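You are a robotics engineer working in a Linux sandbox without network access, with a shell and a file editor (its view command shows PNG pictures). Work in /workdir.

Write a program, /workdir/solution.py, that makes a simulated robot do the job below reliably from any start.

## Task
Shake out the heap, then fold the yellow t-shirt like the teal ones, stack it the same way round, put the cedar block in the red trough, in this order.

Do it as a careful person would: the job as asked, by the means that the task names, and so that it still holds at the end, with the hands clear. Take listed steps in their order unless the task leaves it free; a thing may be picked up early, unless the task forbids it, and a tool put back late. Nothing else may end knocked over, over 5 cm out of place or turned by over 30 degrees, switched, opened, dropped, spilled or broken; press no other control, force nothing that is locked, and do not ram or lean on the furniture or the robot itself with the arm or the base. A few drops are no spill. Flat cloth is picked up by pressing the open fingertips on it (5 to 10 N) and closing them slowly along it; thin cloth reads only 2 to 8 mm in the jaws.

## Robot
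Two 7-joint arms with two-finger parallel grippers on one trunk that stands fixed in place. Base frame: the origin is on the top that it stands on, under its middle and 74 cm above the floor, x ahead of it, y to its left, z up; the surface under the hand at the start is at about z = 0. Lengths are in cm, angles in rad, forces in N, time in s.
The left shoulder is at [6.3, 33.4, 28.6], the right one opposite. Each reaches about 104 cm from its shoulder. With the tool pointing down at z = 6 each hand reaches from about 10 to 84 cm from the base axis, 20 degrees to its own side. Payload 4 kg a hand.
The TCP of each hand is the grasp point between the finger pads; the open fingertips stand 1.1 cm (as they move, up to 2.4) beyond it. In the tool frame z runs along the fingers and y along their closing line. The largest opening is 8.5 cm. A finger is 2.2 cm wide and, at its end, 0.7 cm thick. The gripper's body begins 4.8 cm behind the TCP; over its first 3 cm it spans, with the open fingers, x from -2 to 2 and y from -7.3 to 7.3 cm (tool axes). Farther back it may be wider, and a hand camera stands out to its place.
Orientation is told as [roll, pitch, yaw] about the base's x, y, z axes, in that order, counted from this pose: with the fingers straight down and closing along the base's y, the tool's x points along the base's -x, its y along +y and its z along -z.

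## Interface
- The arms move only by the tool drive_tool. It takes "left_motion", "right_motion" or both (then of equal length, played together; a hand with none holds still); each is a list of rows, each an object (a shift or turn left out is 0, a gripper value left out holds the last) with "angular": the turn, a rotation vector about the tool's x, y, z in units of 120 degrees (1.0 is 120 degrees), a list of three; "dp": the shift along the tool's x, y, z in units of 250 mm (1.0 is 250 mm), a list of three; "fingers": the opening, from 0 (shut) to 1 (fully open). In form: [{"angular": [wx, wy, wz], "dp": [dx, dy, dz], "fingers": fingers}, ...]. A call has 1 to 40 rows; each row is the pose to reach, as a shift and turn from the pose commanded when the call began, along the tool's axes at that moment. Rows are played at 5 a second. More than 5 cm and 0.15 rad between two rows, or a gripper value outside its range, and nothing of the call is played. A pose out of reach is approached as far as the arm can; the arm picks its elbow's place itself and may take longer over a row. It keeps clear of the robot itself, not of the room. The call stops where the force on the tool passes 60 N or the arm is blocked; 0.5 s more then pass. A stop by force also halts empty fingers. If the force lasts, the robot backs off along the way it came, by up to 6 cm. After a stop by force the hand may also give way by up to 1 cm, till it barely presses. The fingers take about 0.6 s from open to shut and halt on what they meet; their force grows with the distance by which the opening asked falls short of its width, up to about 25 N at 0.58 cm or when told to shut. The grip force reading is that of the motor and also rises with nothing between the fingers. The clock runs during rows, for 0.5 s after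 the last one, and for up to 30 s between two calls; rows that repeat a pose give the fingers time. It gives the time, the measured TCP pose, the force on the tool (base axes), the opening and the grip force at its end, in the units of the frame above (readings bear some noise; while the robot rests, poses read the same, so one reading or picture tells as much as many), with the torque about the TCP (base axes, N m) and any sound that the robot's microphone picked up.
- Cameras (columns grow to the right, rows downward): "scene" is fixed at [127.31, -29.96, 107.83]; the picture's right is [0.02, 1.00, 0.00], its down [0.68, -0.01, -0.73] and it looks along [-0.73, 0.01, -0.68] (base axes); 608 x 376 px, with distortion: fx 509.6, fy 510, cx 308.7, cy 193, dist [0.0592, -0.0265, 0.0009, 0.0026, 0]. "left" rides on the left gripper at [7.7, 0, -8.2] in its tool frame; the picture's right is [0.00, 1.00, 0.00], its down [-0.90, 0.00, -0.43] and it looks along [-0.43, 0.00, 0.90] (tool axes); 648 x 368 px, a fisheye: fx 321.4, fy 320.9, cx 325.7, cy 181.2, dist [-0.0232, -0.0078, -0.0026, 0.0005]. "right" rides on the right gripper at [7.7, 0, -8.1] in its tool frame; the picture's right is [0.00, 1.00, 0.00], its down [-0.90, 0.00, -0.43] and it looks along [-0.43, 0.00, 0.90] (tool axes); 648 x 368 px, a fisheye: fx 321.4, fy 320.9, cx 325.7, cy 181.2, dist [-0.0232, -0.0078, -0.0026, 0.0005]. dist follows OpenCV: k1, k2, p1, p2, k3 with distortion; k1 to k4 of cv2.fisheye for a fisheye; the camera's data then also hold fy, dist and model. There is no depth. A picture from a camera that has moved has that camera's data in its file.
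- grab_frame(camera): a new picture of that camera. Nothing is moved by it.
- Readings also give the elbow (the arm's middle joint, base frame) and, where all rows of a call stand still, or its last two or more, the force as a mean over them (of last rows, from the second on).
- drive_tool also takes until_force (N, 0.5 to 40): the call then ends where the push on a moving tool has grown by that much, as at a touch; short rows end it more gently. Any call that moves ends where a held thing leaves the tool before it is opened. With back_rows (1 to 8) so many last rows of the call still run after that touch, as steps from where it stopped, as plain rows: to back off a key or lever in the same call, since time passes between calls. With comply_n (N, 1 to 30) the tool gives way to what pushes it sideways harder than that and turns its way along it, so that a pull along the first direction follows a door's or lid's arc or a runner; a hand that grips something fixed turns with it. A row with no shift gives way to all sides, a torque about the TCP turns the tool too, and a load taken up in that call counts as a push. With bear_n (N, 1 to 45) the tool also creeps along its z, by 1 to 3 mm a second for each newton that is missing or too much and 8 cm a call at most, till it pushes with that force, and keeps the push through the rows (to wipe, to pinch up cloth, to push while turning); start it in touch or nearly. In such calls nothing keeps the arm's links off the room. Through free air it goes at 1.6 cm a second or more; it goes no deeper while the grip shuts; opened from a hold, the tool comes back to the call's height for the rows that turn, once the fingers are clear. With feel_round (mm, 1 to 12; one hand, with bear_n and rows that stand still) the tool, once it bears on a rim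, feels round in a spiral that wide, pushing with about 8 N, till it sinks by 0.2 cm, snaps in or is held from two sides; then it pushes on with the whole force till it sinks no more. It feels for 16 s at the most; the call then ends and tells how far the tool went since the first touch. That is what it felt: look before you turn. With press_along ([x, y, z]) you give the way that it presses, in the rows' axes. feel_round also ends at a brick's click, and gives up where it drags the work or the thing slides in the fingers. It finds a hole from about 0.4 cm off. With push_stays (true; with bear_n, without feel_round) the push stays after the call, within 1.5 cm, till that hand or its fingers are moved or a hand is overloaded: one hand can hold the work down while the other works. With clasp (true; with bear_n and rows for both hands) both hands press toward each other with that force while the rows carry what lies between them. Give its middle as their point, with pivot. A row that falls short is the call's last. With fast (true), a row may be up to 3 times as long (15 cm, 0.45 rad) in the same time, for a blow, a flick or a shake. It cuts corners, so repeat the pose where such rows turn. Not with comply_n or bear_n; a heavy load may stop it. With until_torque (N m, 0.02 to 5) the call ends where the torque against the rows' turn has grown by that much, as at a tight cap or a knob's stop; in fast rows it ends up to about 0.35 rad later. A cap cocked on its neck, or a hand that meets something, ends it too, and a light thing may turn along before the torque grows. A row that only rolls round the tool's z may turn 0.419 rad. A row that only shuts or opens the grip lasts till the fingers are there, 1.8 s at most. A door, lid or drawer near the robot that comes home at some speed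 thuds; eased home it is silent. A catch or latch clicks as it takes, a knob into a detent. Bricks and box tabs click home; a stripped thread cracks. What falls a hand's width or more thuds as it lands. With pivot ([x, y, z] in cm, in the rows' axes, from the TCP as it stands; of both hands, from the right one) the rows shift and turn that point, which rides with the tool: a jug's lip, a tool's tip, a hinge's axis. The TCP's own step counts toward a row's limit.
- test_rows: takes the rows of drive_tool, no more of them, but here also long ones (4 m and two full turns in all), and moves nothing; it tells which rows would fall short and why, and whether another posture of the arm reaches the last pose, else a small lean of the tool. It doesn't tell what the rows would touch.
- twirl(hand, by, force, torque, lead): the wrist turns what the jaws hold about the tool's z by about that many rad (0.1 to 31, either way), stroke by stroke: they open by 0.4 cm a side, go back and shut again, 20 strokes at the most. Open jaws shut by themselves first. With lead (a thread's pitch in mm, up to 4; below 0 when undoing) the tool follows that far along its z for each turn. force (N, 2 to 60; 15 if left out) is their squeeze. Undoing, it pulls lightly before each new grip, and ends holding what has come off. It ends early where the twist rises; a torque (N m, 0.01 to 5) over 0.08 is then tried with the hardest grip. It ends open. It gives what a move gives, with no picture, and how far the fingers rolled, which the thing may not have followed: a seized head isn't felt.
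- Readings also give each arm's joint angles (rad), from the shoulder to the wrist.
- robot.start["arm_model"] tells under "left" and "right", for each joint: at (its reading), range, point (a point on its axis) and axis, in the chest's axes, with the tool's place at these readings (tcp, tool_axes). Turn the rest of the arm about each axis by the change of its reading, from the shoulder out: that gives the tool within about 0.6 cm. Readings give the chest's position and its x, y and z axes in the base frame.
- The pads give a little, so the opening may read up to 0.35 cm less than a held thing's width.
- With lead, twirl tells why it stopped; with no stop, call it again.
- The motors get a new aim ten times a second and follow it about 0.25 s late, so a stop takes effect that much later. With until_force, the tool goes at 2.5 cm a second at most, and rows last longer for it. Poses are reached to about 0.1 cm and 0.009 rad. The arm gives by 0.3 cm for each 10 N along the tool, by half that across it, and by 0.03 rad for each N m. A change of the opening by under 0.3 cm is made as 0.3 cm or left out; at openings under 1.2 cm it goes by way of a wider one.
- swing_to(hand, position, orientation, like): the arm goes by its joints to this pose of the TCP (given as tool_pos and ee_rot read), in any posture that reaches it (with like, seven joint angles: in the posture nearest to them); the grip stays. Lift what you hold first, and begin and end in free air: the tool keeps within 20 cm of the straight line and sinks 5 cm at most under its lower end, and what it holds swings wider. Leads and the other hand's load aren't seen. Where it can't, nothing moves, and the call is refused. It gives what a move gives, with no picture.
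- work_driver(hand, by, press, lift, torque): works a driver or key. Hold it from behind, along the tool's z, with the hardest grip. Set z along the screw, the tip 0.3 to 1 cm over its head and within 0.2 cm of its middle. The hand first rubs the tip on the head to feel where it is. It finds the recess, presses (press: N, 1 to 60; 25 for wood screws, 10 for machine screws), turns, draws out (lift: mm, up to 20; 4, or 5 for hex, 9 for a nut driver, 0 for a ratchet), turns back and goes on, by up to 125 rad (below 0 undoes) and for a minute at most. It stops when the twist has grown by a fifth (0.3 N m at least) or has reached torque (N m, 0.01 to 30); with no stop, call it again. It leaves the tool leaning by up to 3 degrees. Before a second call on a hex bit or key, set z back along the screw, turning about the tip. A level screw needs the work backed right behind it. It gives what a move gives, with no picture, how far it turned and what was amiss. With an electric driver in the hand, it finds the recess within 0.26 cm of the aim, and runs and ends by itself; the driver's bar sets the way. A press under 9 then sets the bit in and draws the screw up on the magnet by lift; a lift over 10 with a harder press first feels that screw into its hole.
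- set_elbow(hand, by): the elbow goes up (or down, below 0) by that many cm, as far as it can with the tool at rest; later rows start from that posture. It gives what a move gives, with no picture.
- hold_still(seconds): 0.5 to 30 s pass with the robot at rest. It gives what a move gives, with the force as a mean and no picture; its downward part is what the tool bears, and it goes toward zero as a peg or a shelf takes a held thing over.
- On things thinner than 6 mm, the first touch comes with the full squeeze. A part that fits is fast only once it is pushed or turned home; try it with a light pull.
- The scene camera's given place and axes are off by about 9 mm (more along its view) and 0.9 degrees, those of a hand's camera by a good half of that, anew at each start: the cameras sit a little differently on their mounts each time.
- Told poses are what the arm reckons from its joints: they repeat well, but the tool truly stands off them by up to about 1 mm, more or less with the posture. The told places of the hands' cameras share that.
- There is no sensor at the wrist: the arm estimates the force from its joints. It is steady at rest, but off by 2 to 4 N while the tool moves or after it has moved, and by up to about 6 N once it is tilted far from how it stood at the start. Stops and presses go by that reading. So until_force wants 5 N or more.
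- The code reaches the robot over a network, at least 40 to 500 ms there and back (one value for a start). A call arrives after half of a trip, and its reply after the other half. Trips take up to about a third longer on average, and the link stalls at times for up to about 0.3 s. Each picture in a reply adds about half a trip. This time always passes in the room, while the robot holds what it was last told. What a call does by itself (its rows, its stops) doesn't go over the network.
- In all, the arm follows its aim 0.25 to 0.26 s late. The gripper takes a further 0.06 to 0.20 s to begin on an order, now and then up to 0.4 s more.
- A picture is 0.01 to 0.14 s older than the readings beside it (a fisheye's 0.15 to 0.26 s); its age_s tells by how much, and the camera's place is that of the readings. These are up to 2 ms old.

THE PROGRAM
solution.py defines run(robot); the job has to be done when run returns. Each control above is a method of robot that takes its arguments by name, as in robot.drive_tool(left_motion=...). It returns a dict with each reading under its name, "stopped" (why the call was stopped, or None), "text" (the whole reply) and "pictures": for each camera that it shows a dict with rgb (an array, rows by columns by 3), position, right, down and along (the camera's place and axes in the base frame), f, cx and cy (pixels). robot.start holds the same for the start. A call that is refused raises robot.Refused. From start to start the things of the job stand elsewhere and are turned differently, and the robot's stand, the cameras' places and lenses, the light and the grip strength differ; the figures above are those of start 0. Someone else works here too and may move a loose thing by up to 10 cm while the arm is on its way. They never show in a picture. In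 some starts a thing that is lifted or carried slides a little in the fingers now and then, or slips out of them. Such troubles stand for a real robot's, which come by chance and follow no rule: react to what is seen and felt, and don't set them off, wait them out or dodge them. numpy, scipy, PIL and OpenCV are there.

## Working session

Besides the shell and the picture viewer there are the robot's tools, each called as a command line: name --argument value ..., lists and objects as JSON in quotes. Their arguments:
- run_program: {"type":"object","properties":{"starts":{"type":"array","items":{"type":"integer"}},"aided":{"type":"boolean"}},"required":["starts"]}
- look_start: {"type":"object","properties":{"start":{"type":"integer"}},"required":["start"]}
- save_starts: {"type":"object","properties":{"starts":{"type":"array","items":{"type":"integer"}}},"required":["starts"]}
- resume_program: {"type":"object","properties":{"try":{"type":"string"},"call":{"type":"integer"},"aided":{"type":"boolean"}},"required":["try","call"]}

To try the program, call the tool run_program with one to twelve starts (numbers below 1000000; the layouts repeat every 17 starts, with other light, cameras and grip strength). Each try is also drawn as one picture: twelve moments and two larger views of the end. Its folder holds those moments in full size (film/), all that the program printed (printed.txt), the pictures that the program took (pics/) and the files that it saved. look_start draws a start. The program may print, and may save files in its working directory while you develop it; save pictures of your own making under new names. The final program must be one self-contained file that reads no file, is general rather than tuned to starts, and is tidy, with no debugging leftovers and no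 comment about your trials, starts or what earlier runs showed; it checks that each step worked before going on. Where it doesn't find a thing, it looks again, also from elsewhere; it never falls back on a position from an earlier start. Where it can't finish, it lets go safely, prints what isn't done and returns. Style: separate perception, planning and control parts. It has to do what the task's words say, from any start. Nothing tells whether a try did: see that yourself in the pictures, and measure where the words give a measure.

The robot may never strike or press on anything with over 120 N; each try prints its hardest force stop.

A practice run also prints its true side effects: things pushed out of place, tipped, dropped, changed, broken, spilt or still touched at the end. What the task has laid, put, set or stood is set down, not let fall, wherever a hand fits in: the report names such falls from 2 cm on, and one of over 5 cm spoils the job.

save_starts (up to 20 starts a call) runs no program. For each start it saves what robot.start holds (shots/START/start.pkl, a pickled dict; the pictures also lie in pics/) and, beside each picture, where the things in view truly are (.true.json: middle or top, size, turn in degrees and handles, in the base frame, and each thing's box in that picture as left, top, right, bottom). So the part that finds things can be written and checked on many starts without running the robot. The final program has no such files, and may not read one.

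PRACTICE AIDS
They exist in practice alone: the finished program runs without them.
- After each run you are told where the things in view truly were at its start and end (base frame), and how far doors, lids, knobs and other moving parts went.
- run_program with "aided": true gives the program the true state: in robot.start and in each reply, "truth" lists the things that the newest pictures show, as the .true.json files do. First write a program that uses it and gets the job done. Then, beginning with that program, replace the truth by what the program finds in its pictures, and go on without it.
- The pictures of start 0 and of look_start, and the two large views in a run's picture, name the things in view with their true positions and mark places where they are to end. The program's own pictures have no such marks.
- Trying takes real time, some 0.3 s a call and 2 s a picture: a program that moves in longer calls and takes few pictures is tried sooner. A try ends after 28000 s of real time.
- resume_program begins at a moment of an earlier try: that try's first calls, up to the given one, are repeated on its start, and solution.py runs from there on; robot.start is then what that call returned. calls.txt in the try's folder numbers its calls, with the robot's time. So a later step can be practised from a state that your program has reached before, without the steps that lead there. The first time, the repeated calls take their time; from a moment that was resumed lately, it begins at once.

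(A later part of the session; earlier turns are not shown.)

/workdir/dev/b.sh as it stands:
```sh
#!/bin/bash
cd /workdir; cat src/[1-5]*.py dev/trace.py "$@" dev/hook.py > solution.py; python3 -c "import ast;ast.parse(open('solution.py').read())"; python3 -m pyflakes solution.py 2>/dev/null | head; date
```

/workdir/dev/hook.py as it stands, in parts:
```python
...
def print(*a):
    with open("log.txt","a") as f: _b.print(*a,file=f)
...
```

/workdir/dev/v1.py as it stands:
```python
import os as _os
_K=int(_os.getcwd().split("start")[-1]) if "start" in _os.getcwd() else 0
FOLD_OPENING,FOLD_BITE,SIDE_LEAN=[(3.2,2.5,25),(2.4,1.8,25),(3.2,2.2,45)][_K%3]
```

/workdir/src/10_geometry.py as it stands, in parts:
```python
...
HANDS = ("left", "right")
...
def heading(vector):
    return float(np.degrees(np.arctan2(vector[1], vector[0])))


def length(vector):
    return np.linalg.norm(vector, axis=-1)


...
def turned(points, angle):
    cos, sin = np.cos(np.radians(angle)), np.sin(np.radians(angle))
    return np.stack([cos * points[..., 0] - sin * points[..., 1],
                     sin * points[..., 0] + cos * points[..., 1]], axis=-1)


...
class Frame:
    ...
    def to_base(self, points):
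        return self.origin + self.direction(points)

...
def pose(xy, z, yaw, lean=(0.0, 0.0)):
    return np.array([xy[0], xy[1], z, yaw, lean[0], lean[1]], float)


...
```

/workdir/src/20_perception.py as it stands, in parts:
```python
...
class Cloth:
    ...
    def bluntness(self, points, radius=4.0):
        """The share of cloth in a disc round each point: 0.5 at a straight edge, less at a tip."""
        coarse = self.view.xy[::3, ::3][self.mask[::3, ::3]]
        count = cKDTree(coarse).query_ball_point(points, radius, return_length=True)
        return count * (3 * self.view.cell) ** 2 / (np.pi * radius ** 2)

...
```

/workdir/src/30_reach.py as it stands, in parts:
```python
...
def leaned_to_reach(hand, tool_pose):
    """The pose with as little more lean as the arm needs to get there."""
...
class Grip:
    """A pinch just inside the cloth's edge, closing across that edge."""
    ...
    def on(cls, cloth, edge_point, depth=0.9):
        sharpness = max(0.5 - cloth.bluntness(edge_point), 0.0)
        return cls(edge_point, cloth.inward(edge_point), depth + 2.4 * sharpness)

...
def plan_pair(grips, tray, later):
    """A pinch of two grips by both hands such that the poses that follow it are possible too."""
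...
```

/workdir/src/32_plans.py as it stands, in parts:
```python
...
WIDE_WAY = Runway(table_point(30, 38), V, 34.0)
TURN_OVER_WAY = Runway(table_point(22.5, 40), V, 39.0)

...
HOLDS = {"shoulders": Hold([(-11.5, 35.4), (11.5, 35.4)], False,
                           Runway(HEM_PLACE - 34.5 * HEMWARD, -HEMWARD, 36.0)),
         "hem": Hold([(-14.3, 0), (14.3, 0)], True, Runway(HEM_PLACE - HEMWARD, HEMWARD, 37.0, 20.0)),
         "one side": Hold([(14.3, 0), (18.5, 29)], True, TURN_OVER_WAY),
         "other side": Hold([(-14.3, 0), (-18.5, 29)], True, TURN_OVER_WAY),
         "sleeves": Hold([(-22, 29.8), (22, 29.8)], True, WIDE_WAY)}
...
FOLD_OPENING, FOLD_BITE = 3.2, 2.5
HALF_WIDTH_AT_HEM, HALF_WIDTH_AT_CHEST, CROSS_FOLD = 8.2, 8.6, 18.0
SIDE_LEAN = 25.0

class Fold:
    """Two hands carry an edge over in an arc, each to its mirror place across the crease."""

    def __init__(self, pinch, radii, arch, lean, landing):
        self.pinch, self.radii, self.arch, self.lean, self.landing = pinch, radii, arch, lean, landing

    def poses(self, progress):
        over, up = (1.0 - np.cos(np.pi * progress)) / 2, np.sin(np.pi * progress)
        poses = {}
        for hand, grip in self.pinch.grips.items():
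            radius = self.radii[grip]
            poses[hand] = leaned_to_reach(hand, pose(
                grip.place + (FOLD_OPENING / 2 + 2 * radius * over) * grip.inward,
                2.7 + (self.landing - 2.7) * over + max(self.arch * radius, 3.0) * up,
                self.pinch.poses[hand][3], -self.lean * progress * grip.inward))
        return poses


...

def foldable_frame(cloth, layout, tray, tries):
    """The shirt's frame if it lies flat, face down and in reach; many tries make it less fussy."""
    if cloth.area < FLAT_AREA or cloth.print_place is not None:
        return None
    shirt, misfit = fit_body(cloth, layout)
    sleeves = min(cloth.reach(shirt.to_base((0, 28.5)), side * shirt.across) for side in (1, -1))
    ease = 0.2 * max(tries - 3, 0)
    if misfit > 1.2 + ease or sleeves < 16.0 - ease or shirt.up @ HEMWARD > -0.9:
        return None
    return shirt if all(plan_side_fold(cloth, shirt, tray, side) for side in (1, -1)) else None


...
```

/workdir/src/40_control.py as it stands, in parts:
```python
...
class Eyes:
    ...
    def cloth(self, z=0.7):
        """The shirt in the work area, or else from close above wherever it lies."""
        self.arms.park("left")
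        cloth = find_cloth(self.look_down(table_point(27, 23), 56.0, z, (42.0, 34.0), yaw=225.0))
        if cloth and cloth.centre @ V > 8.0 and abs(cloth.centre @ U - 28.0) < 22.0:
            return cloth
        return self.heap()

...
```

```bash
cd /workdir && python3 - <<'EOF'
p='/workdir/src/32_plans.py'; s=open(p).read()
a=s.index("class Fold:"); b=s.index("def foldable_frame")
s=s[:a]+'''FoldStyle = namedtuple("FoldStyle", "arch lean landing splay")


class Fold:
    """Two hands carry an edge over in an arc, each to its mirror place across the crease."""

    def __init__(self, pinch, radii, direction, style):
        self.pinch, self.radii, self.direction, self.style = pinch, radii, direction, style

    def poses(self, progress):
        over, up = (1.0 - np.cos(np.pi * progress)) / 2, np.sin(np.pi * progress)
        poses = {}
        for hand, grip in self.pinch.grips.items():
            radius = self.radii[grip]
            poses[hand] = leaned_to_reach(hand, pose(
                grip.place + FOLD_OPENING / 2 * grip.inward + 2 * radius * over * self.direction,
                2.7 + (self.style.landing - 2.7) * over + max(self.style.arch * radius, 3.0) * up,
                self.pinch.poses[hand][3], -self.style.lean * progress * self.direction))
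        return poses


def plan_fold(cloth, tray, crease, direction, style):
    """A fold in a direction, about the line through two points."""
    radii = {}
    for point, splay in zip(crease, (style.splay, -style.splay)):
        reach = cloth.reach(point, -direction)
        grip = Grip(point - reach * direction, turned(direction, splay), FOLD_BITE - FOLD_OPENING / 2)
        radii[grip] = reach - FOLD_BITE * grip.inward @ direction
    if min(radii.values()) < 1.0:
        return None
    pinch = plan_pair(list(radii), tray, lambda option: [
        Fold(option, radii, direction, style).poses(progress) for progress in (1.0, 0.5)])
    return pinch and Fold(pinch, radii, direction, style)


def plan_side_fold(cloth, shirt, tray, side):
    crease = shirt.to_base([(side * HALF_WIDTH_AT_HEM, 2.2), (side * HALF_WIDTH_AT_CHEST, 28.5)])
    return plan_fold(cloth, tray, crease, -side * shirt.across, FoldStyle(0.75, SIDE_LEAN, 3.4, 0.0))


def plan_cross_fold(cloth, shirt, tray):
    crease = shirt.to_base([(-7.8, CROSS_FOLD), (7.8, CROSS_FOLD)])
    return plan_fold(cloth, tray, crease, -shirt.up, FoldStyle(0.78, 0.0, 3.6, 25.0))


'''+s[b:]
open(p,'w').write(s)
EOF
dev/b.sh dev/v1.py; cat >> dev/t6.py <<'EOF'
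for n in ("one side","other side"):
    g=[Grip.on(C,C.edge[np.argmin(length(C.edge-q)+14*C.bluntness(C.edge))]) for q in L.to_base(HOLDS[n].marks)]
    print(n,[(np.round([x.place@U,x.place@V]).tolist(),[[round(p[3]) for c,p in x.poses(h,tray)][:20:7] for h in HANDS]) for x in g],heading(g[1].place-g[0].place))
EOF
python3 dev/t6.py | tail -7
```

```text
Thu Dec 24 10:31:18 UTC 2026
t7 [0.1 0.1] -0.8 [16.3 18.9] 0.6 0.9 0.44 193.0 5.0 True [1, 1, 0, 0, 0] True 1.1
[[11.0, 39.0, 2.0, 155.0, 0.0, 0.0], [38.0, 42.0, 2.0, 335.0, 0.0, 0.0], [18.0, 18.0, 3.0, 155.0, 11.0, 23.0], [41.0, 33.0, 3.0, 335.0, 11.0, 23.0]]
[[25.0, 0.0, 2.0, 155.0, 0.0, 0.0], [47.0, 16.0, 2.0, 155.0, 0.0, 0.0], [17.0, 21.0, 3.0, 155.0, -11.0, -23.0], [44.0, 24.0, 3.0, 155.0, -11.0, -23.0]]
[[7.0, 24.0, 2.0, 220.0, 0.0, 0.0], [13.0, 10.0, 2.0, 90.0, 0.0, 0.0], [41.0, 36.0, 4.0, 220.0, 0.0, 0.0], [46.0, 23.0, 4.0, 90.0, 0.0, 0.0]]
17
one side [([39.0, 42.0], [[112, 312], [312, 152]]), ([10.0, 39.0], [[166, 306], [166, 306]])] 140.66481687043418
other side [([48.0, 17.0], [[202, 22], [202, 42]]), ([24.0, 0.0], [[146, -34], []])] 169.56633196516398
```

```bash
cd /workdir && sed -i 's/Runway(table_point(22.5, 40), V, 39.0)/Runway(table_point(27, 40), unit(50.0), 39.0)/' src/32_plans.py && dev/b.sh dev/v1.py && python3 dev/t6.py | tail -7 | head -1; cat > dev/s.sh <<'EOF'
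#!/bin/bash
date; for d in "$@"; do echo -n "${d##*start}: "; grep -E "^[^# ]" $d/log.txt | grep -v -E "^(took|MOUNT${X:+|$X})" | sed -E 's/^SEE //; s/^DO />/; s/ None//; s/, /,/g; s/Trying again/FAIL/' | cut -c1-${W:-90} | tr '\n' ' ' | tr -s ' '; grep -o " t[0-9]* w[0-9]*" $d/log.txt | tail -1; grep -A30 CRASH $d/log.txt | tail -5; done
for d in "$@"; do grep -h -o -E "(!!|REFUSED).*" $d/log.txt; done | grep -v "changed by as much" | sed -E 's/[0-9.]+/N/g' | cut -c1-100 | sort | uniq -c
EOF
```

```text
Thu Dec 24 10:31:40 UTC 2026
t7 [0.1 0.1] -0.8 [16.3 18.9] 0.6 0.9 0.44 193.0 5.0 True [1, 1, 1, 1, 0] True 0.4
```

run_program --starts '[0,1,2,4,5,7,9,12,14]' --aided true

```text
start 0: the program ran to its end; ended at 509 s after 181 calls; force stops 0; side effects: none; picture: runs/014_start0/film.png
truly, at the start (base frame, cm): yellow t-shirt middle [9.9, -18.3, 3.0], its own corners (two of the hem, then the upper outer ends) [[12.6, -13.1, 0.2], [17.9, -17.0, 0.2], [15.9, -23.7, 0.2], [6.3, -18.2, 0.1]], the middle of its top edge [13.7, -21.8, 3.8], 21% lying open; cedar block middle [54.4, -55.9, 1.2], turned 173.0 degrees; red trough top [46.8, -35.9, 0.4], turned -50.0 degrees; folded teal t-shirt middle [34.6, -46.7, 3.4], turned -49.0 degrees; folded teal t-shirt middle [34.6, -46.0, 1.4], turned -51.0 degrees; drawer tray middle [37.6, -43.7, 0.9], turned -50.0 degrees; orange napkin middle [69.7, -45.9, 1.8], its own corners [[69.0, -43.9, 0.1], [78.8, -40.4, 0.1], [62.8, -51.3, 4.0], [59.1, -54.5, 0.1]], 22% lying open
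truly, at the end (base frame, cm): yellow t-shirt middle [34.2, -47.8, 6.0], its own corners (two of the hem, then the upper outer ends) [[39.1, -39.5, 5.5], [43.0, -51.3, 6.8], [36.8, -46.7, 5.0], [30.1, -45.1, 5.6]], the middle of its top edge [39.9, -40.8, 5.5], 31% lying open; cedar block middle [47.7, -35.4, 1.6], turned -53.0 degrees; red trough top [46.8, -35.9, 0.4], turned -50.0 degrees; folded teal t-shirt middle [34.6, -46.7, 3.4], turned -49.0 degrees; drawer tray middle [37.6, -43.7, 0.9], turned -50.0 degrees; folded teal t-shirt middle [34.6, -46.0, 1.4], turned -51.0 degrees; orange napkin middle [69.7, -45.9, 1.8], its own corners [[69.0, -43.9, 0.1], [78.8, -40.4, 0.1], [62.8, -51.3, 4.0], [59.1, -54.5, 0.1]], 22% lying open

start 1: the program ran to its end; ended at 733 s after 261 calls; force stops 0; side effects: none; picture: runs/014_start1/film.png
truly, at the start (base frame, cm): yellow t-shirt middle [11.1, -18.0, 3.5], its own corners (two of the hem, then the upper outer ends) [[15.8, -10.2, 1.5], [9.0, -15.2, 0.2], [1.0, -17.8, 0.1], [20.2, -21.5, 0.4]], the middle of its top edge [7.9, -26.9, 0.4], 22% lying open; cedar block middle [55.5, -59.1, 1.2], turned 116.0 degrees; red trough top [44.3, -35.5, 0.4], turned -42.0 degrees; folded teal t-shirt middle [33.6, -48.0, 3.4], turned -41.0 degrees; folded teal t-shirt middle [33.6, -47.1, 1.4], turned -43.0 degrees; drawer tray middle [36.2, -44.5, 0.9], turned -42.0 degrees; orange napkin middle [69.7, -45.9, 1.8], its own corners [[69.0, -43.9, 0.1], [78.8, -40.4, 0.1], [62.8, -51.3, 4.0], [59.1, -54.5, 0.1]], 22% lying open
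truly, at the end (base frame, cm): yellow t-shirt middle [33.0, -48.9, 5.9], its own corners (two of the hem, then the upper outer ends) [[34.4, -39.6, 5.2], [43.6, -48.2, 5.5], [36.3, -55.4, 6.0], [28.9, -46.3, 5.3]], the middle of its top edge [39.8, -41.2, 4.6], 30% lying open; cedar block middle [46.3, -59.3, 1.2], turned 106.0 degrees; red trough top [44.3, -35.5, 0.4], turned -42.0 degrees; orange napkin middle [69.7, -45.9, 1.8], its own corners [[69.0, -43.9, 0.1], [78.8, -40.4, 0.1], [62.8, -51.3, 4.0], [59.1, -54.5, 0.1]], 22% lying open; drawer tray middle [36.2, -44.5, 0.9], turned -42.0 degrees; folded teal t-shirt middle [33.6, -48.0, 3.4], turned -41.0 degrees; folded teal t-shirt middle [33.6, -47.1, 1.4], turned -43.0 degrees

start 2: the program ran to its end; ended at 556 s after 187 calls; force stops 0; side effects: toddler cedar is still touched; picture: runs/014_start2/film.png
truly, at the start (base frame, cm): yellow t-shirt middle [9.9, -18.3, 3.0], its own corners (two of the hem, then the upper outer ends) [[12.6, -13.1, 0.2], [17.9, -17.0, 0.2], [15.9, -23.7, 0.2], [6.3, -18.2, 0.1]], the middle of its top edge [13.7, -21.8, 3.8], 21% lying open; cedar block middle [48.9, -64.8, 1.2], turned 130.0 degrees; red trough top [46.2, -36.3, 0.4], turned -49.0 degrees; folded teal t-shirt middle [34.1, -47.4, 3.4], turned -48.0 degrees; folded teal t-shirt middle [34.2, -46.7, 1.4], turned -50.0 degrees; drawer tray middle [37.1, -44.3, 0.9], turned -49.0 degrees; orange napkin middle [69.7, -45.9, 1.8], its own corners [[69.0, -43.9, 0.1], [78.8, -40.4, 0.1], [62.8, -51.3, 4.0], [59.1, -54.5, 0.1]], 22% lying open
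truly, at the end (base frame, cm): yellow t-shirt middle [33.4, -48.0, 5.7], its own corners (two of the hem, then the upper outer ends) [[35.1, -36.8, 5.1], [45.6, -49.8, 5.5], [38.6, -57.7, 4.8], [35.6, -45.8, 5.2]], the middle of its top edge [40.6, -41.4, 4.6], 31% lying open; cedar block middle [53.0, -69.2, 1.2], turned 130.0 degrees; red trough top [46.2, -36.3, 0.4], turned -49.0 degrees; folded teal t-shirt middle [34.1, -47.4, 3.4], turned -48.0 degrees; folded teal t-shirt middle [34.2, -46.7, 1.4], turned -50.0 degrees; drawer tray middle [37.1, -44.3, 0.9], turned -49.0 degrees; orange napkin middle [69.7, -45.9, 1.8], its own corners [[69.0, -43.9, 0.1], [78.8, -40.4, 0.1], [62.8, -51.3, 4.0], [59.1, -54.5, 0.1]], 22% lying open

start 4: the program ran to its end; ended at 492 s after 165 calls; force stops 0; side effects: none; picture: runs/014_start4/film.png
truly, at the start (base frame, cm): yellow t-shirt middle [9.9, -18.3, 3.0], its own corners (two of the hem, then the upper outer ends) [[12.6, -13.1, 0.2], [17.9, -17.0, 0.2], [15.9, -23.7, 0.2], [6.3, -18.2, 0.1]], the middle of its top edge [13.7, -21.8, 3.8], 21% lying open; cedar block middle [53.6, -62.2, 1.2], turned 120.0 degrees; red trough top [43.8, -36.0, 0.4], turned -38.0 degrees; folded teal t-shirt middle [34.1, -49.1, 3.4], turned -37.0 degrees; folded teal t-shirt middle [33.8, -48.1, 1.4], turned -39.0 degrees; drawer tray middle [36.4, -45.5, 0.9], turned -38.0 degrees; orange napkin middle [69.7, -45.9, 1.8], its own corners [[69.0, -43.9, 0.1], [78.8, -40.4, 0.1], [62.8, -51.3, 4.0], [59.1, -54.5, 0.1]], 22% lying open
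truly, at the end (base frame, cm): yellow t-shirt middle [33.5, -49.9, 6.1], its own corners (two of the hem, then the upper outer ends) [[32.8, -43.8, 5.3], [40.2, -49.4, 5.2], [35.2, -49.5, 5.0], [33.5, -46.7, 5.7]], the middle of its top edge [38.9, -42.0, 4.9], 27% lying open; cedar block middle [43.9, -36.0, 1.6], turned 142.0 degrees; red trough top [43.8, -36.0, 0.4], turned -38.0 degrees; folded teal t-shirt middle [34.1, -49.1, 3.4], turned -37.0 degrees; drawer tray middle [36.4, -45.5, 0.9], turned -38.0 degrees; folded teal t-shirt middle [33.8, -48.1, 1.4], turned -39.0 degrees; orange napkin middle [69.7, -45.9, 1.8], its own corners [[69.0, -43.9, 0.1], [78.8, -40.4, 0.1], [62.8, -51.3, 4.0], [59.1, -54.5, 0.1]], 22% lying open

start 5: the program ran to its end; ended at 439 s after 148 calls; force stops 0; side effects: none; picture: runs/014_start5/film.png
truly, at the start (base frame, cm): yellow t-shirt middle [9.9, -18.3, 3.0], its own corners (two of the hem, then the upper outer ends) [[12.6, -13.1, 0.2], [17.9, -17.0, 0.2], [15.9, -23.7, 0.2], [6.3, -18.2, 0.1]], the middle of its top edge [13.7, -21.8, 3.8], 21% lying open; cedar block middle [48.4, -62.6, 1.2], turned 120.0 degrees; red trough top [45.6, -39.9, 0.4], turned -47.0 degrees; folded teal t-shirt middle [33.8, -51.2, 3.4], turned -46.0 degrees; folded teal t-shirt middle [33.9, -50.5, 1.4], turned -49.0 degrees; drawer tray middle [36.7, -48.0, 0.9], turned -47.0 degrees; creased napkin middle [81.8, 16.8, 14.0], its own corners [[101.6, 16.4, 14.0], [83.7, 35.4, 14.0], [64.0, 17.6, 14.2], [81.8, -1.3, 14.0]], 100% lying open; ironing board middle [74.3, 24.7, -30.1], turned 135.0 degrees; orange napkin middle [69.7, -45.9, 1.8], its own corners [[69.0, -43.9, 0.1], [78.8, -40.4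, 0.1], [62.8, -51.3, 4.0], [59.1, -54.5, 0.1]], 22% lying open
truly, at the end (base frame, cm): yellow t-shirt middle [33.1, -51.8, 5.8], its own corners (two of the hem, then the upper outer ends) [[34.9, -41.7, 5.4], [41.7, -52.2, 5.7], [35.5, -53.7, 5.0], [24.4, -47.0, 5.3]], the middle of its top edge [40.9, -45.9, 4.8], 30% lying open; cedar block middle [45.6, -39.8, 1.6], turned -137.0 degrees; red trough top [45.6, -39.9, 0.4], turned -47.0 degrees; folded teal t-shirt middle [33.8, -51.2, 3.4], turned -46.0 degrees; drawer tray middle [36.7, -48.0, 0.9], turned -47.0 degrees; folded teal t-shirt middle [33.9, -50.5, 1.4], turned -49.0 degrees; orange napkin middle [69.7, -45.9, 1.8], its own corners [[69.0, -43.9, 0.1], [78.8, -40.4, 0.1], [62.8, -51.3, 4.0], [59.1, -54.5, 0.1]], 22% lying open

start 7: the program ran to its end; ended at 442 s after 149 calls; force stops 0; side effects: none; picture: runs/014_start7/film.png
truly, at the start (base frame, cm): yellow t-shirt middle [11.1, -18.0, 3.5], its own corners (two of the hem, then the upper outer ends) [[15.8, -10.2, 1.5], [9.0, -15.2, 0.2], [1.0, -17.8, 0.1], [20.2, -21.5, 0.4]], the middle of its top edge [7.9, -26.9, 0.4], 22% lying open; cedar block middle [56.2, -59.7, 1.2], turned 103.0 degrees; red trough top [45.3, -37.7, 0.4], turned -47.0 degrees; folded teal t-shirt middle [33.5, -49.0, 3.4], turned -46.0 degrees; folded teal t-shirt middle [33.5, -48.3, 1.4], turned -49.0 degrees; drawer tray middle [36.4, -45.8, 0.9], turned -47.0 degrees
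truly, at the end (base frame, cm): yellow t-shirt middle [33.6, -49.9, 6.1], its own corners (two of the hem, then the upper outer ends) [[40.7, -46.1, 5.2], [40.0, -49.1, 6.7], [35.5, -52.1, 6.1], [25.6, -45.0, 4.8]], the middle of its top edge [40.3, -43.5, 6.0], 28% lying open; cedar block middle [47.5, -61.4, 1.2], turned 104.0 degrees; red trough top [45.3, -37.7, 0.4], turned -47.0 degrees; orange napkin middle [69.7, -45.9, 1.8], its own corners [[69.0, -43.9, 0.1], [78.8, -40.4, 0.1], [62.8, -51.3, 4.0], [59.1, -54.5, 0.1]], 22% lying open; drawer tray middle [36.4, -45.8, 0.9], turned -47.0 degrees; folded teal t-shirt middle [33.5, -49.0, 3.4], turned -46.0 degrees; folded teal t-shirt middle [33.5, -48.3, 1.4], turned -49.0 degrees

start 9: the program ran to its end; ended at 451 s after 163 calls; force stops 0; side effects: none; picture: runs/014_start9/film.png
truly, at the start (base frame, cm): yellow t-shirt middle [9.9, -18.3, 3.0], its own corners (two of the hem, then the upper outer ends) [[12.6, -13.1, 0.2], [17.9, -17.0, 0.2], [15.9, -23.7, 0.2], [6.3, -18.2, 0.1]], the middle of its top edge [13.7, -21.8, 3.8], 21% lying open; cedar block middle [51.1, -63.8, 1.2], turned 111.0 degrees; red trough top [47.0, -36.4, 0.4], turned -44.0 degrees; folded teal t-shirt middle [35.9, -48.5, 3.4], turned -43.0 degrees; folded teal t-shirt middle [36.0, -47.7, 1.4], turned -45.0 degrees; drawer tray middle [38.6, -45.2, 0.9], turned -44.0 degrees; orange napkin middle [69.7, -45.9, 1.8], its own corners [[69.0, -43.9, 0.1], [78.8, -40.4, 0.1], [62.8, -51.3, 4.0], [59.1, -54.5, 0.1]], 22% lying open
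truly, at the end (base frame, cm): yellow t-shirt middle [35.6, -50.1, 6.1], its own corners (two of the hem, then the upper outer ends) [[41.8, -47.5, 5.8], [44.2, -51.5, 5.6], [38.2, -50.0, 4.9], [27.5, -44.0, 4.6]], the middle of its top edge [42.3, -42.4, 4.7], 29% lying open; cedar block middle [47.0, -36.8, 1.6], turned 136.0 degrees; red trough top [47.0, -36.4, 0.4], turned -44.0 degrees; folded teal t-shirt middle [35.9, -48.5, 3.4], turned -43.0 degrees; drawer tray middle [38.6, -45.2, 0.9], turned -44.0 degrees; folded teal t-shirt middle [36.0, -47.7, 1.4], turned -45.0 degrees; orange napkin middle [69.7, -45.9, 1.8], its own corners [[69.0, -43.9, 0.1], [78.8, -40.4, 0.1], [62.8, -51.3, 4.0], [59.1, -54.5, 0.1]], 22% lying open

start 12: the program ran to its end; ended at 463 s after 171 calls; force stops 0; side effects: none; picture: runs/014_start12/film.png
truly, at the start (base frame, cm): yellow t-shirt middle [11.1, -18.0, 3.5], its own corners (two of the hem, then the upper outer ends) [[15.8, -10.2, 1.5], [9.0, -15.2, 0.2], [1.0, -17.8, 0.1], [20.2, -21.5, 0.4]], the middle of its top edge [7.9, -26.9, 0.4], 22% lying open; cedar block middle [51.8, -61.4, 1.2], turned 117.0 degrees; red trough top [45.1, -40.0, 0.4], turned -44.0 degrees; folded teal t-shirt middle [34.0, -52.1, 3.4], turned -43.0 degrees; folded teal t-shirt middle [34.1, -51.3, 1.4], turned -45.0 degrees; drawer tray middle [36.7, -48.7, 0.9], turned -44.0 degrees; orange napkin middle [69.7, -45.9, 1.8], its own corners [[69.0, -43.9, 0.1], [78.8, -40.4, 0.1], [62.8, -51.3, 4.0], [59.1, -54.5, 0.1]], 22% lying open
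truly, at the end (base frame, cm): yellow t-shirt middle [33.7, -53.0, 6.1], its own corners (two of the hem, then the upper outer ends) [[38.7, -44.2, 6.3], [42.0, -53.9, 6.1], [35.0, -54.0, 6.5], [29.4, -48.5, 5.5]], the middle of its top edge [39.6, -46.8, 5.1], 29% lying open; cedar block middle [45.1, -40.0, 1.6], turned 136.0 degrees; red trough top [45.1, -40.0, 0.4], turned -44.0 degrees; folded teal t-shirt middle [34.0, -52.1, 3.4], turned -43.0 degrees; drawer tray middle [36.7, -48.7, 0.9], turned -44.0 degrees; folded teal t-shirt middle [34.1, -51.2, 1.4], turned -45.0 degrees; orange napkin middle [69.7, -45.9, 1.8], its own corners [[69.0, -43.9, 0.1], [78.8, -40.4, 0.1], [62.8, -51.3, 4.0], [59.1, -54.5, 0.1]], 22% lying open

start 14: the program ran to its end; ended at 1026 s after 351 calls; force stops 0; side effects: none; picture: runs/014_start14/film.png
truly, at the start (base frame, cm): yellow t-shirt middle [11.1, -18.0, 3.5], its own corners (two of the hem, then the upper outer ends) [[15.8, -10.2, 1.5], [9.0, -15.2, 0.2], [1.0, -17.8, 0.1], [20.2, -21.5, 0.4]], the middle of its top edge [7.9, -26.9, 0.4], 22% lying open; cedar block middle [48.8, -63.1, 1.2], turned 107.0 degrees; red trough top [43.0, -32.6, 0.4], turned -32.0 degrees; folded teal t-shirt middle [34.6, -46.7, 3.4], turned -31.0 degrees; folded teal t-shirt middle [34.2, -45.7, 1.4], turned -34.0 degrees; drawer tray middle [36.6, -42.9, 0.9], turned -32.0 degrees
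truly, at the end (base frame, cm): yellow t-shirt middle [40.8, -2.3, 1.4], its own corners (two of the hem, then the upper outer ends) [[31.1, 14.3, 0.4], [40.5, 0.2, 0.2], [56.8, -19.1, 0.4], [30.9, 0.6, 0.4]], the middle of its top edge [42.1, -7.7, 1.5], 45% lying open; cedar block middle [48.8, -63.1, 1.2], turned 107.0 degrees; red trough top [43.0, -32.6, 0.4], turned -32.0 degrees; orange napkin middle [69.7, -45.9, 1.8], its own corners [[69.0, -43.9, 0.1], [78.8, -40.4, 0.1], [62.8, -51.3, 4.0], [59.1, -54.5, 0.1]], 22% lying open; drawer tray middle [36.6, -42.9, 0.9], turned -32.0 degrees; folded teal t-shirt middle [34.6, -46.7, 3.4], turned -31.0 degrees; folded teal t-shirt middle [34.2, -45.7, 1.4], turned -34.0 degrees; creased napkin middle [81.8, 16.8, 14.0], its own corners [[101.6, 16.4, 14.0], [83.7, 35.4, 14.0], [64.0, 17.6, 14.2], [81.8, -1.3, 14.0]], 100% lying open
```

```bash
cd /workdir; wc -l src/*.py dev/*.py; ls runs | tail -20; cat dev/s.sh dev/b.sh dev/rows.sh
```

```text
   135 src/10_geometry.py
   136 src/20_perception.py
   122 src/25_shirt.py
    71 src/27_things.py
   139 src/30_reach.py
   176 src/32_plans.py
   220 src/40_control.py
   114 src/45_moves.py
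   120 src/50_task.py
    78 dev/base0.py
   169 dev/base1.py
    13 dev/c1.py
    14 dev/col.py
    16 dev/e1.py
    39 dev/e2.py
    30 dev/e3.py
    97 dev/f1.py
    26 dev/geo.py
    37 dev/hook.py
    13 dev/mont.py
    26 dev/o.py
    52 dev/old_shirt.py
     1 dev/p.py
    16 dev/t1.py
    14 dev/t2.py
    16 dev/t3.py
    18 dev/t4.py
    15 dev/t5.py
    16 dev/t6.py
    29 dev/trace.py
     3 dev/v1.py
    22 dev/x4.py
    36 dev/x5.py
    23 dev/x6.py
    15 dev/x7.py
    48 dev/x_common.py
  2115 total
012_start7
012_start8
012_start9
013_start0
013_start1
013_start10
013_start11
013_start13
013_start15
013_start2
013_start7
014_start0
014_start1
014_start12
014_start14
014_start2
014_start4
014_start5
014_start7
014_start9
#!/bin/bash
date; for d in "$@"; do echo -n "${d##*start}: "; grep -E "^[^# ]" $d/log.txt | grep -v -E "^(took|MOUNT${X:+|$X})" | sed -E 's/^SEE //; s/^DO />/; s/ None//; s/, /,/g; s/Trying again/FAIL/' | cut -c1-${W:-90} | tr '\n' ' ' | tr -s ' '; grep -o " t[0-9]* w[0-9]*" $d/log.txt | tail -1; grep -A30 CRASH $d/log.txt | tail -5; done
for d in "$@"; do grep -h -o -E "(!!|REFUSED).*" $d/log.txt; done | grep -v "changed by as much" | sed -E 's/[0-9.]+/N/g' | cut -c1-100 | sort | uniq -c
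#!/bin/bash
cd /workdir; cat src/[1-5]*.py dev/trace.py "$@" dev/hook.py > solution.py; python3 -c "import ast;ast.parse(open('solution.py').read())"; python3 -m pyflakes solution.py 2>/dev/null | head; date
#!/bin/bash
# rows.sh cols scale glob dirs...
c=$1; s=$2; g=$3; shift 3; L=()
for d in "$@"; do n=0; for f in $(ls $d/$g | head -${H:-99} | tail -$c); do L+=($f); n=$((n+1)); done; while [ $n -lt $c ]; do L+=(-); n=$((n+1)); done; done
python3 /workdir/dev/o.py $c $s "${L[@]}"
```

```bash
cd /workdir; cat src/50_task.py src/45_moves.py
```

```text
# ======================================================================================
# The job
# ======================================================================================

class Job:
    """The steps of the task; each looks at its result before the next one begins."""

    def __init__(self, robot):
        self.arms = Arms(robot)
        self.eyes, self.tray = Eyes(self.arms), None
        self.moves_left = 26

    def study_tray(self):
        for outline in self.eyes.search(find_pile, 4.0):
            landmark = self.eyes.calibrate(outline.mean(axis=0))
            if landmark is not None:
                self.tray = self.eyes.tray(landmark[:2], landmark[2])
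                return
        raise StepFailed("the teal pile is not in view")

    def recover(self, failure):
        print("Trying again:", failure)
        for _ in range(2):
            try:
                return let_go(self.arms)
            except StepFailed:
                pass
        self.arms.release(HANDS, 4.0)

    def hang(self, cloth, direction):
        """Shakes the shirt out by a tip; gives the direction in which its lowest tip now lies."""
        pinch = plan_hang(cloth, self.tray, direction)
        if pinch is None:
            raise StepFailed("no edge of the shirt is in reach")
        take(self.arms, pinch, 3.4)
        hand, = pinch.poses
        shake_and_lay(self.arms, hand)
        return -ONE_HAND_WAY[hand].direction

    def lay_flat(self, cloth=None):
        """Shakes and spreads the shirt till it lies flat, face down, where it can be folded."""
        last, tail, hangs, spreads = None, None, 0, 0
        while self.moves_left > 0:
            self.moves_left -= 1
            try:
                cloth = cloth or self.eyes.cloth()
                layout, spread = recognise(cloth), None
                shirt = layout and foldable_frame(cloth, layout, self.tray, spreads)
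                if shirt:
                    return cloth, shirt
                if layout and spreads < (9 if cloth.area > FLAT_AREA else 4):
                    plans = (plan_hold(cloth, layout, self.tray, name)
                             for name in holds_to_try(cloth, layout, last))
                    spread = next(filter(None, plans), None)
                if not spread and hangs >= (2 if np.ptp(cloth.edge @ U) > 41.0 else 3):
                    spread = plan_stretch(cloth, self.tray)
                if spread:
                    last, tail, hangs, spreads = spread.name, -spread.way.direction, 0, spreads + 1
                    spread_out(self.arms, spread)
                else:
                    last, hangs, spreads = None, hangs + 1, 0
                    tail = self.hang(cloth, 0.3 * normed(WORK_MIDDLE - cloth.centre) if tail is None else tail)
            except StepFailed as failure:
                self.recover(failure)
                tail, hangs = unit(137.0 * self.moves_left), 0
            cloth = None
        raise StepFailed("the shirt does not come to lie flat")

    def fold(self, cloth, shirt):
        """Folds both sides in and the collar end over the hem."""
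        for side in (1, -1):
            fold_over(self.arms, plan_side_fold(cloth, shirt, self.tray, side))
            cloth = self.eyes.cloth()
            if not side_is_folded(cloth, shirt, side):
                raise StepFailed("a side fold is crooked")
        fold_over(self.arms, plan_cross_fold(cloth, shirt, self.tray))
        return Packet(self.eyes.cloth(1.5).edge, -shirt.up)

    def stack(self, packet):
        self.tray = self.eyes.tray(self.tray.pile.frame.origin, self.tray.pile_top)
        carry_to_pile(self.arms, packet, self.tray)
        pile = self.tray.pile.frame
        cloth = find_cloth(self.eyes.look_down(pile.origin, 40.0, self.tray.pile_top + 1.5))
        return Packet(cloth.edge, pile.up)

    def find_block(self):
        for rough in self.eyes.search(find_block, BLOCK_HEIGHT / 2):
            for turn in (0, 70, -70):
                view = self.eyes.look_down(rough.origin, 28.0, BLOCK_HEIGHT, 16.0,
                                           yaw=easy_yaw("right", rough.origin) + turn)
                block = find_block(view)
                if block:
                    return block, find_clutter(view)
        raise StepFailed("the cedar block is not in view")

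    def put_block(self):
        block, clutter = self.find_block()
        grasp, width = plan_block_grasp(block, clutter, self.tray)
        self.arms.travel("right", at_height(grasp, 13.0))
        again = find_block(self.eyes.view("right", block.origin, 16.0, BLOCK_HEIGHT / 2))
        if again and length(again.origin - block.origin) > 1.1:
            raise StepFailed("the block has been moved")
        move_block(self.arms, grasp, width, self.tray)
        block = find_block(self.eyes.look_down(self.tray.trough.origin, 30.0, BLOCK_HEIGHT + 0.4))
        if not block or (abs(self.tray.trough.to_local(block.origin)) > (2.0, 10.0)).any():
            raise StepFailed("the block is not in the trough")


def run(robot):
    job = Job(robot)
    job.study_tray()
    cloth = job.eyes.heap()
    while True:
        flat, cloth = job.lay_flat(cloth), None
        try:
            job.stack(job.fold(*flat))
            break
        except StepFailed as failure:
            job.recover(failure)
    job.put_block()
def take(arms, pinch, opening=3.2, slide=0.0):
    """Pinches the cloth; a hand that comes up empty tries again, deeper in."""
    for hand in HANDS:
        if hand not in pinch.poses:
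            arms.park(hand)
    for hand in sorted(pinch.poses, reverse=True):
        arms.travel(hand, at_height(pinch.poses[hand], 18.0))
    hands = list(pinch.poses)
    for deeper in (0.0, 0.8, 1.8):
        arms.pinch({h: shifted(pinch.poses[h], deeper * pinch.grips[h].inward) for h in hands},
                   opening, slides={h: slide * pinch.grips[h].inward for h in hands})
        hands = [hand for hand in hands if not arms.holds_cloth(hand)]
        if not hands:
            return
        arms.drive(Leg({h: at_height(p, 8.0) for h, p in arms.poses(hands).items()}))
    raise StepFailed("the pinch caught no cloth")


def shake_and_lay(arms, hand):
    """Lets the shirt hang from one hand, shakes it and draws it out along the table."""
    way, here = ONE_HAND_WAY[hand], arms.pose(hand)
    top, *descent = [leaned_to_reach(hand, pose(xy, z, easy_yaw(hand, xy))) for xy, z, _ in way.stations]
    lifted = shifted(at_height(here, max(26.0, here[2])), 6.0 * normed(WORK_MIDDLE - here[:2]))
    arms.drive(Leg({hand: lifted}), Leg({hand: top}))
    arms.check_hold([hand])
    shake(arms, {hand: top}, {hand: shifted(top, np.r_[10.0 * way.direction, -2.0])}, 3)
    arms.drive(*(Leg({hand: goal}) for goal in descent))
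    arms.release([hand], 4.0)


def shake(arms, here, there, times):
    arms.drive(*[Leg(poses) for poses in (there, there, here, here)] * times, fast=True, slack=6.0)
    arms.check_hold(here)


def spread_out(arms, spread):
    """Lifts the shirt in both hands, pulls it taut, shakes it and lays it down."""
    take(arms, spread.pinch)
    bar, way = Bar(arms.poses(HANDS)), spread.way
    height, span = way.drop + 5.0, bar.span
    arms.drive(*(Leg(bar.poses(bar.middle + (WORK_MIDDLE - bar.middle) * t, 12.0 + (height - 12.0) * t ** 0.7,
                               bar.heading + (way.bar_heading - bar.heading) * t))
                 for t in np.linspace(0, 1, 5)))
    arms.check_hold(HANDS)
    if spread.widest:
        arms.drive(Leg(bar.poses(WORK_MIDDLE, height, way.bar_heading, spread.widest)),
                   until_force=5, step=1.0)
        span = length(arms.position("left") - arms.position("right")) - 1.6
    taut = bar.poses(WORK_MIDDLE, height, way.bar_heading, span)
    arms.drive(Leg(taut))
    shake(arms, taut, bar.poses(WORK_MIDDLE - 9.0 * way.direction, height - 3.0, way.bar_heading, span), 2)
    arms.drive(*(Leg(poses) for poses in way.poses(bar, span)))
    arms.release(HANDS)


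def fold_over(arms, fold):
    if fold is None:
        raise StepFailed("the edge to be folded is out of reach")
    take(arms, fold.pinch, FOLD_OPENING, FOLD_OPENING / 2)
    arms.drive(*(Leg(fold.poses(progress)) for progress in np.linspace(0.1, 1.0, 10)), step=3.0)
    arms.release(HANDS, 2.5)


def carry_to_pile(arms, packet, tray):
    span = packet.size[0] - 2 * CARRY_DEPTH
    above = carry_poses(packet.frame, span, 18.0, 18.0)
    arms.travel("right", above["right"], elbow_out=0.8)
    arms.travel("left", above["left"])
    arms.pinch(above, 4.8, surface=1.4, force=8.0)
    arms.check_hold(HANDS)
    span = length(arms.position("left") - arms.position("right")) - 1.2
    arms.drive(Leg(carry_poses(packet.frame, span, 20.0, 18.0)), step=3.0)
    arms.check_hold(HANDS)
    goal = tray.pile.frame
    arms.drive(Leg(carry_poses(goal, span, 20.0, 28.0)), step=3.0)
    arms.check_hold(HANDS)
    arms.drive(Leg(carry_poses(goal, span, tray.pile_top + 3.3, 28.0)), step=1.5, slack=1.5)
    arms.release(HANDS, 4.8)
    arms.drive(Leg({"left": pose(WORK_MIDDLE, 30.0, arms.pose("left")[3])}))
    arms.park("left")


def let_go(arms):
    """After a failed step: lays down what the hands still hold and lifts them clear."""
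    holding = [h for h in HANDS if arms.holds_cloth(h) and arms.position(h)[2] > 6.0]
    for hand in HANDS:
        if hand not in holding[-1:]:
            arms.release([hand], FULL_OPENING if arms.opening(hand) > 3.0 else 4.0)
    for hand in holding[-1:]:
        arms.park(OTHER[hand])
        shake_and_lay(arms, hand)


def move_block(arms, grasp, width, tray):
    """From above the block: grips it, carries it low round the stack and sets it in the trough."""
    hand, trough = "right", tray.trough
    arms.drive(Leg({hand: at_height(grasp, 6.0)}, {hand: width + 2.4}, rows=3))
    arms.drive(Leg({hand: grasp}), until_force=10, step=1.0)
    if arms.position(hand)[2] > grasp[2] + 0.8:
        raise StepFailed("the fingers met something above the block")
    arms.drive(Leg(openings={hand: 0.0}))
    if abs(arms.opening(hand) - width) > 0.7:
        raise StepFailed("the block is not in the fingers")
    along = trough.up * np.sign((grasp[:2] - trough.origin) @ trough.up)
    yaw = nearest_turn(heading(trough.origin - tray.pile.frame.origin) + 180.0, easy_yaw(hand, trough.origin))
    yaw, height = nearest_turn(heading(along) + 90.0, yaw, 180.0), grasp[2] + 4.5
    arms.drive(Leg({hand: at_height(grasp, height)}), Leg({hand: pose(trough.origin + 14.0 * along, height, yaw)}),
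               Leg({hand: pose(trough.origin, height - 1.0, yaw)}), step=2.5)
    if abs(arms.opening(hand) - width) > 0.7:
        raise StepFailed("the block has left the fingers")
    arms.drive(Leg({hand: pose(trough.origin, grasp[2], yaw)}), until_force=6, step=0.5)
    arms.release([hand], width + 2.0)
```

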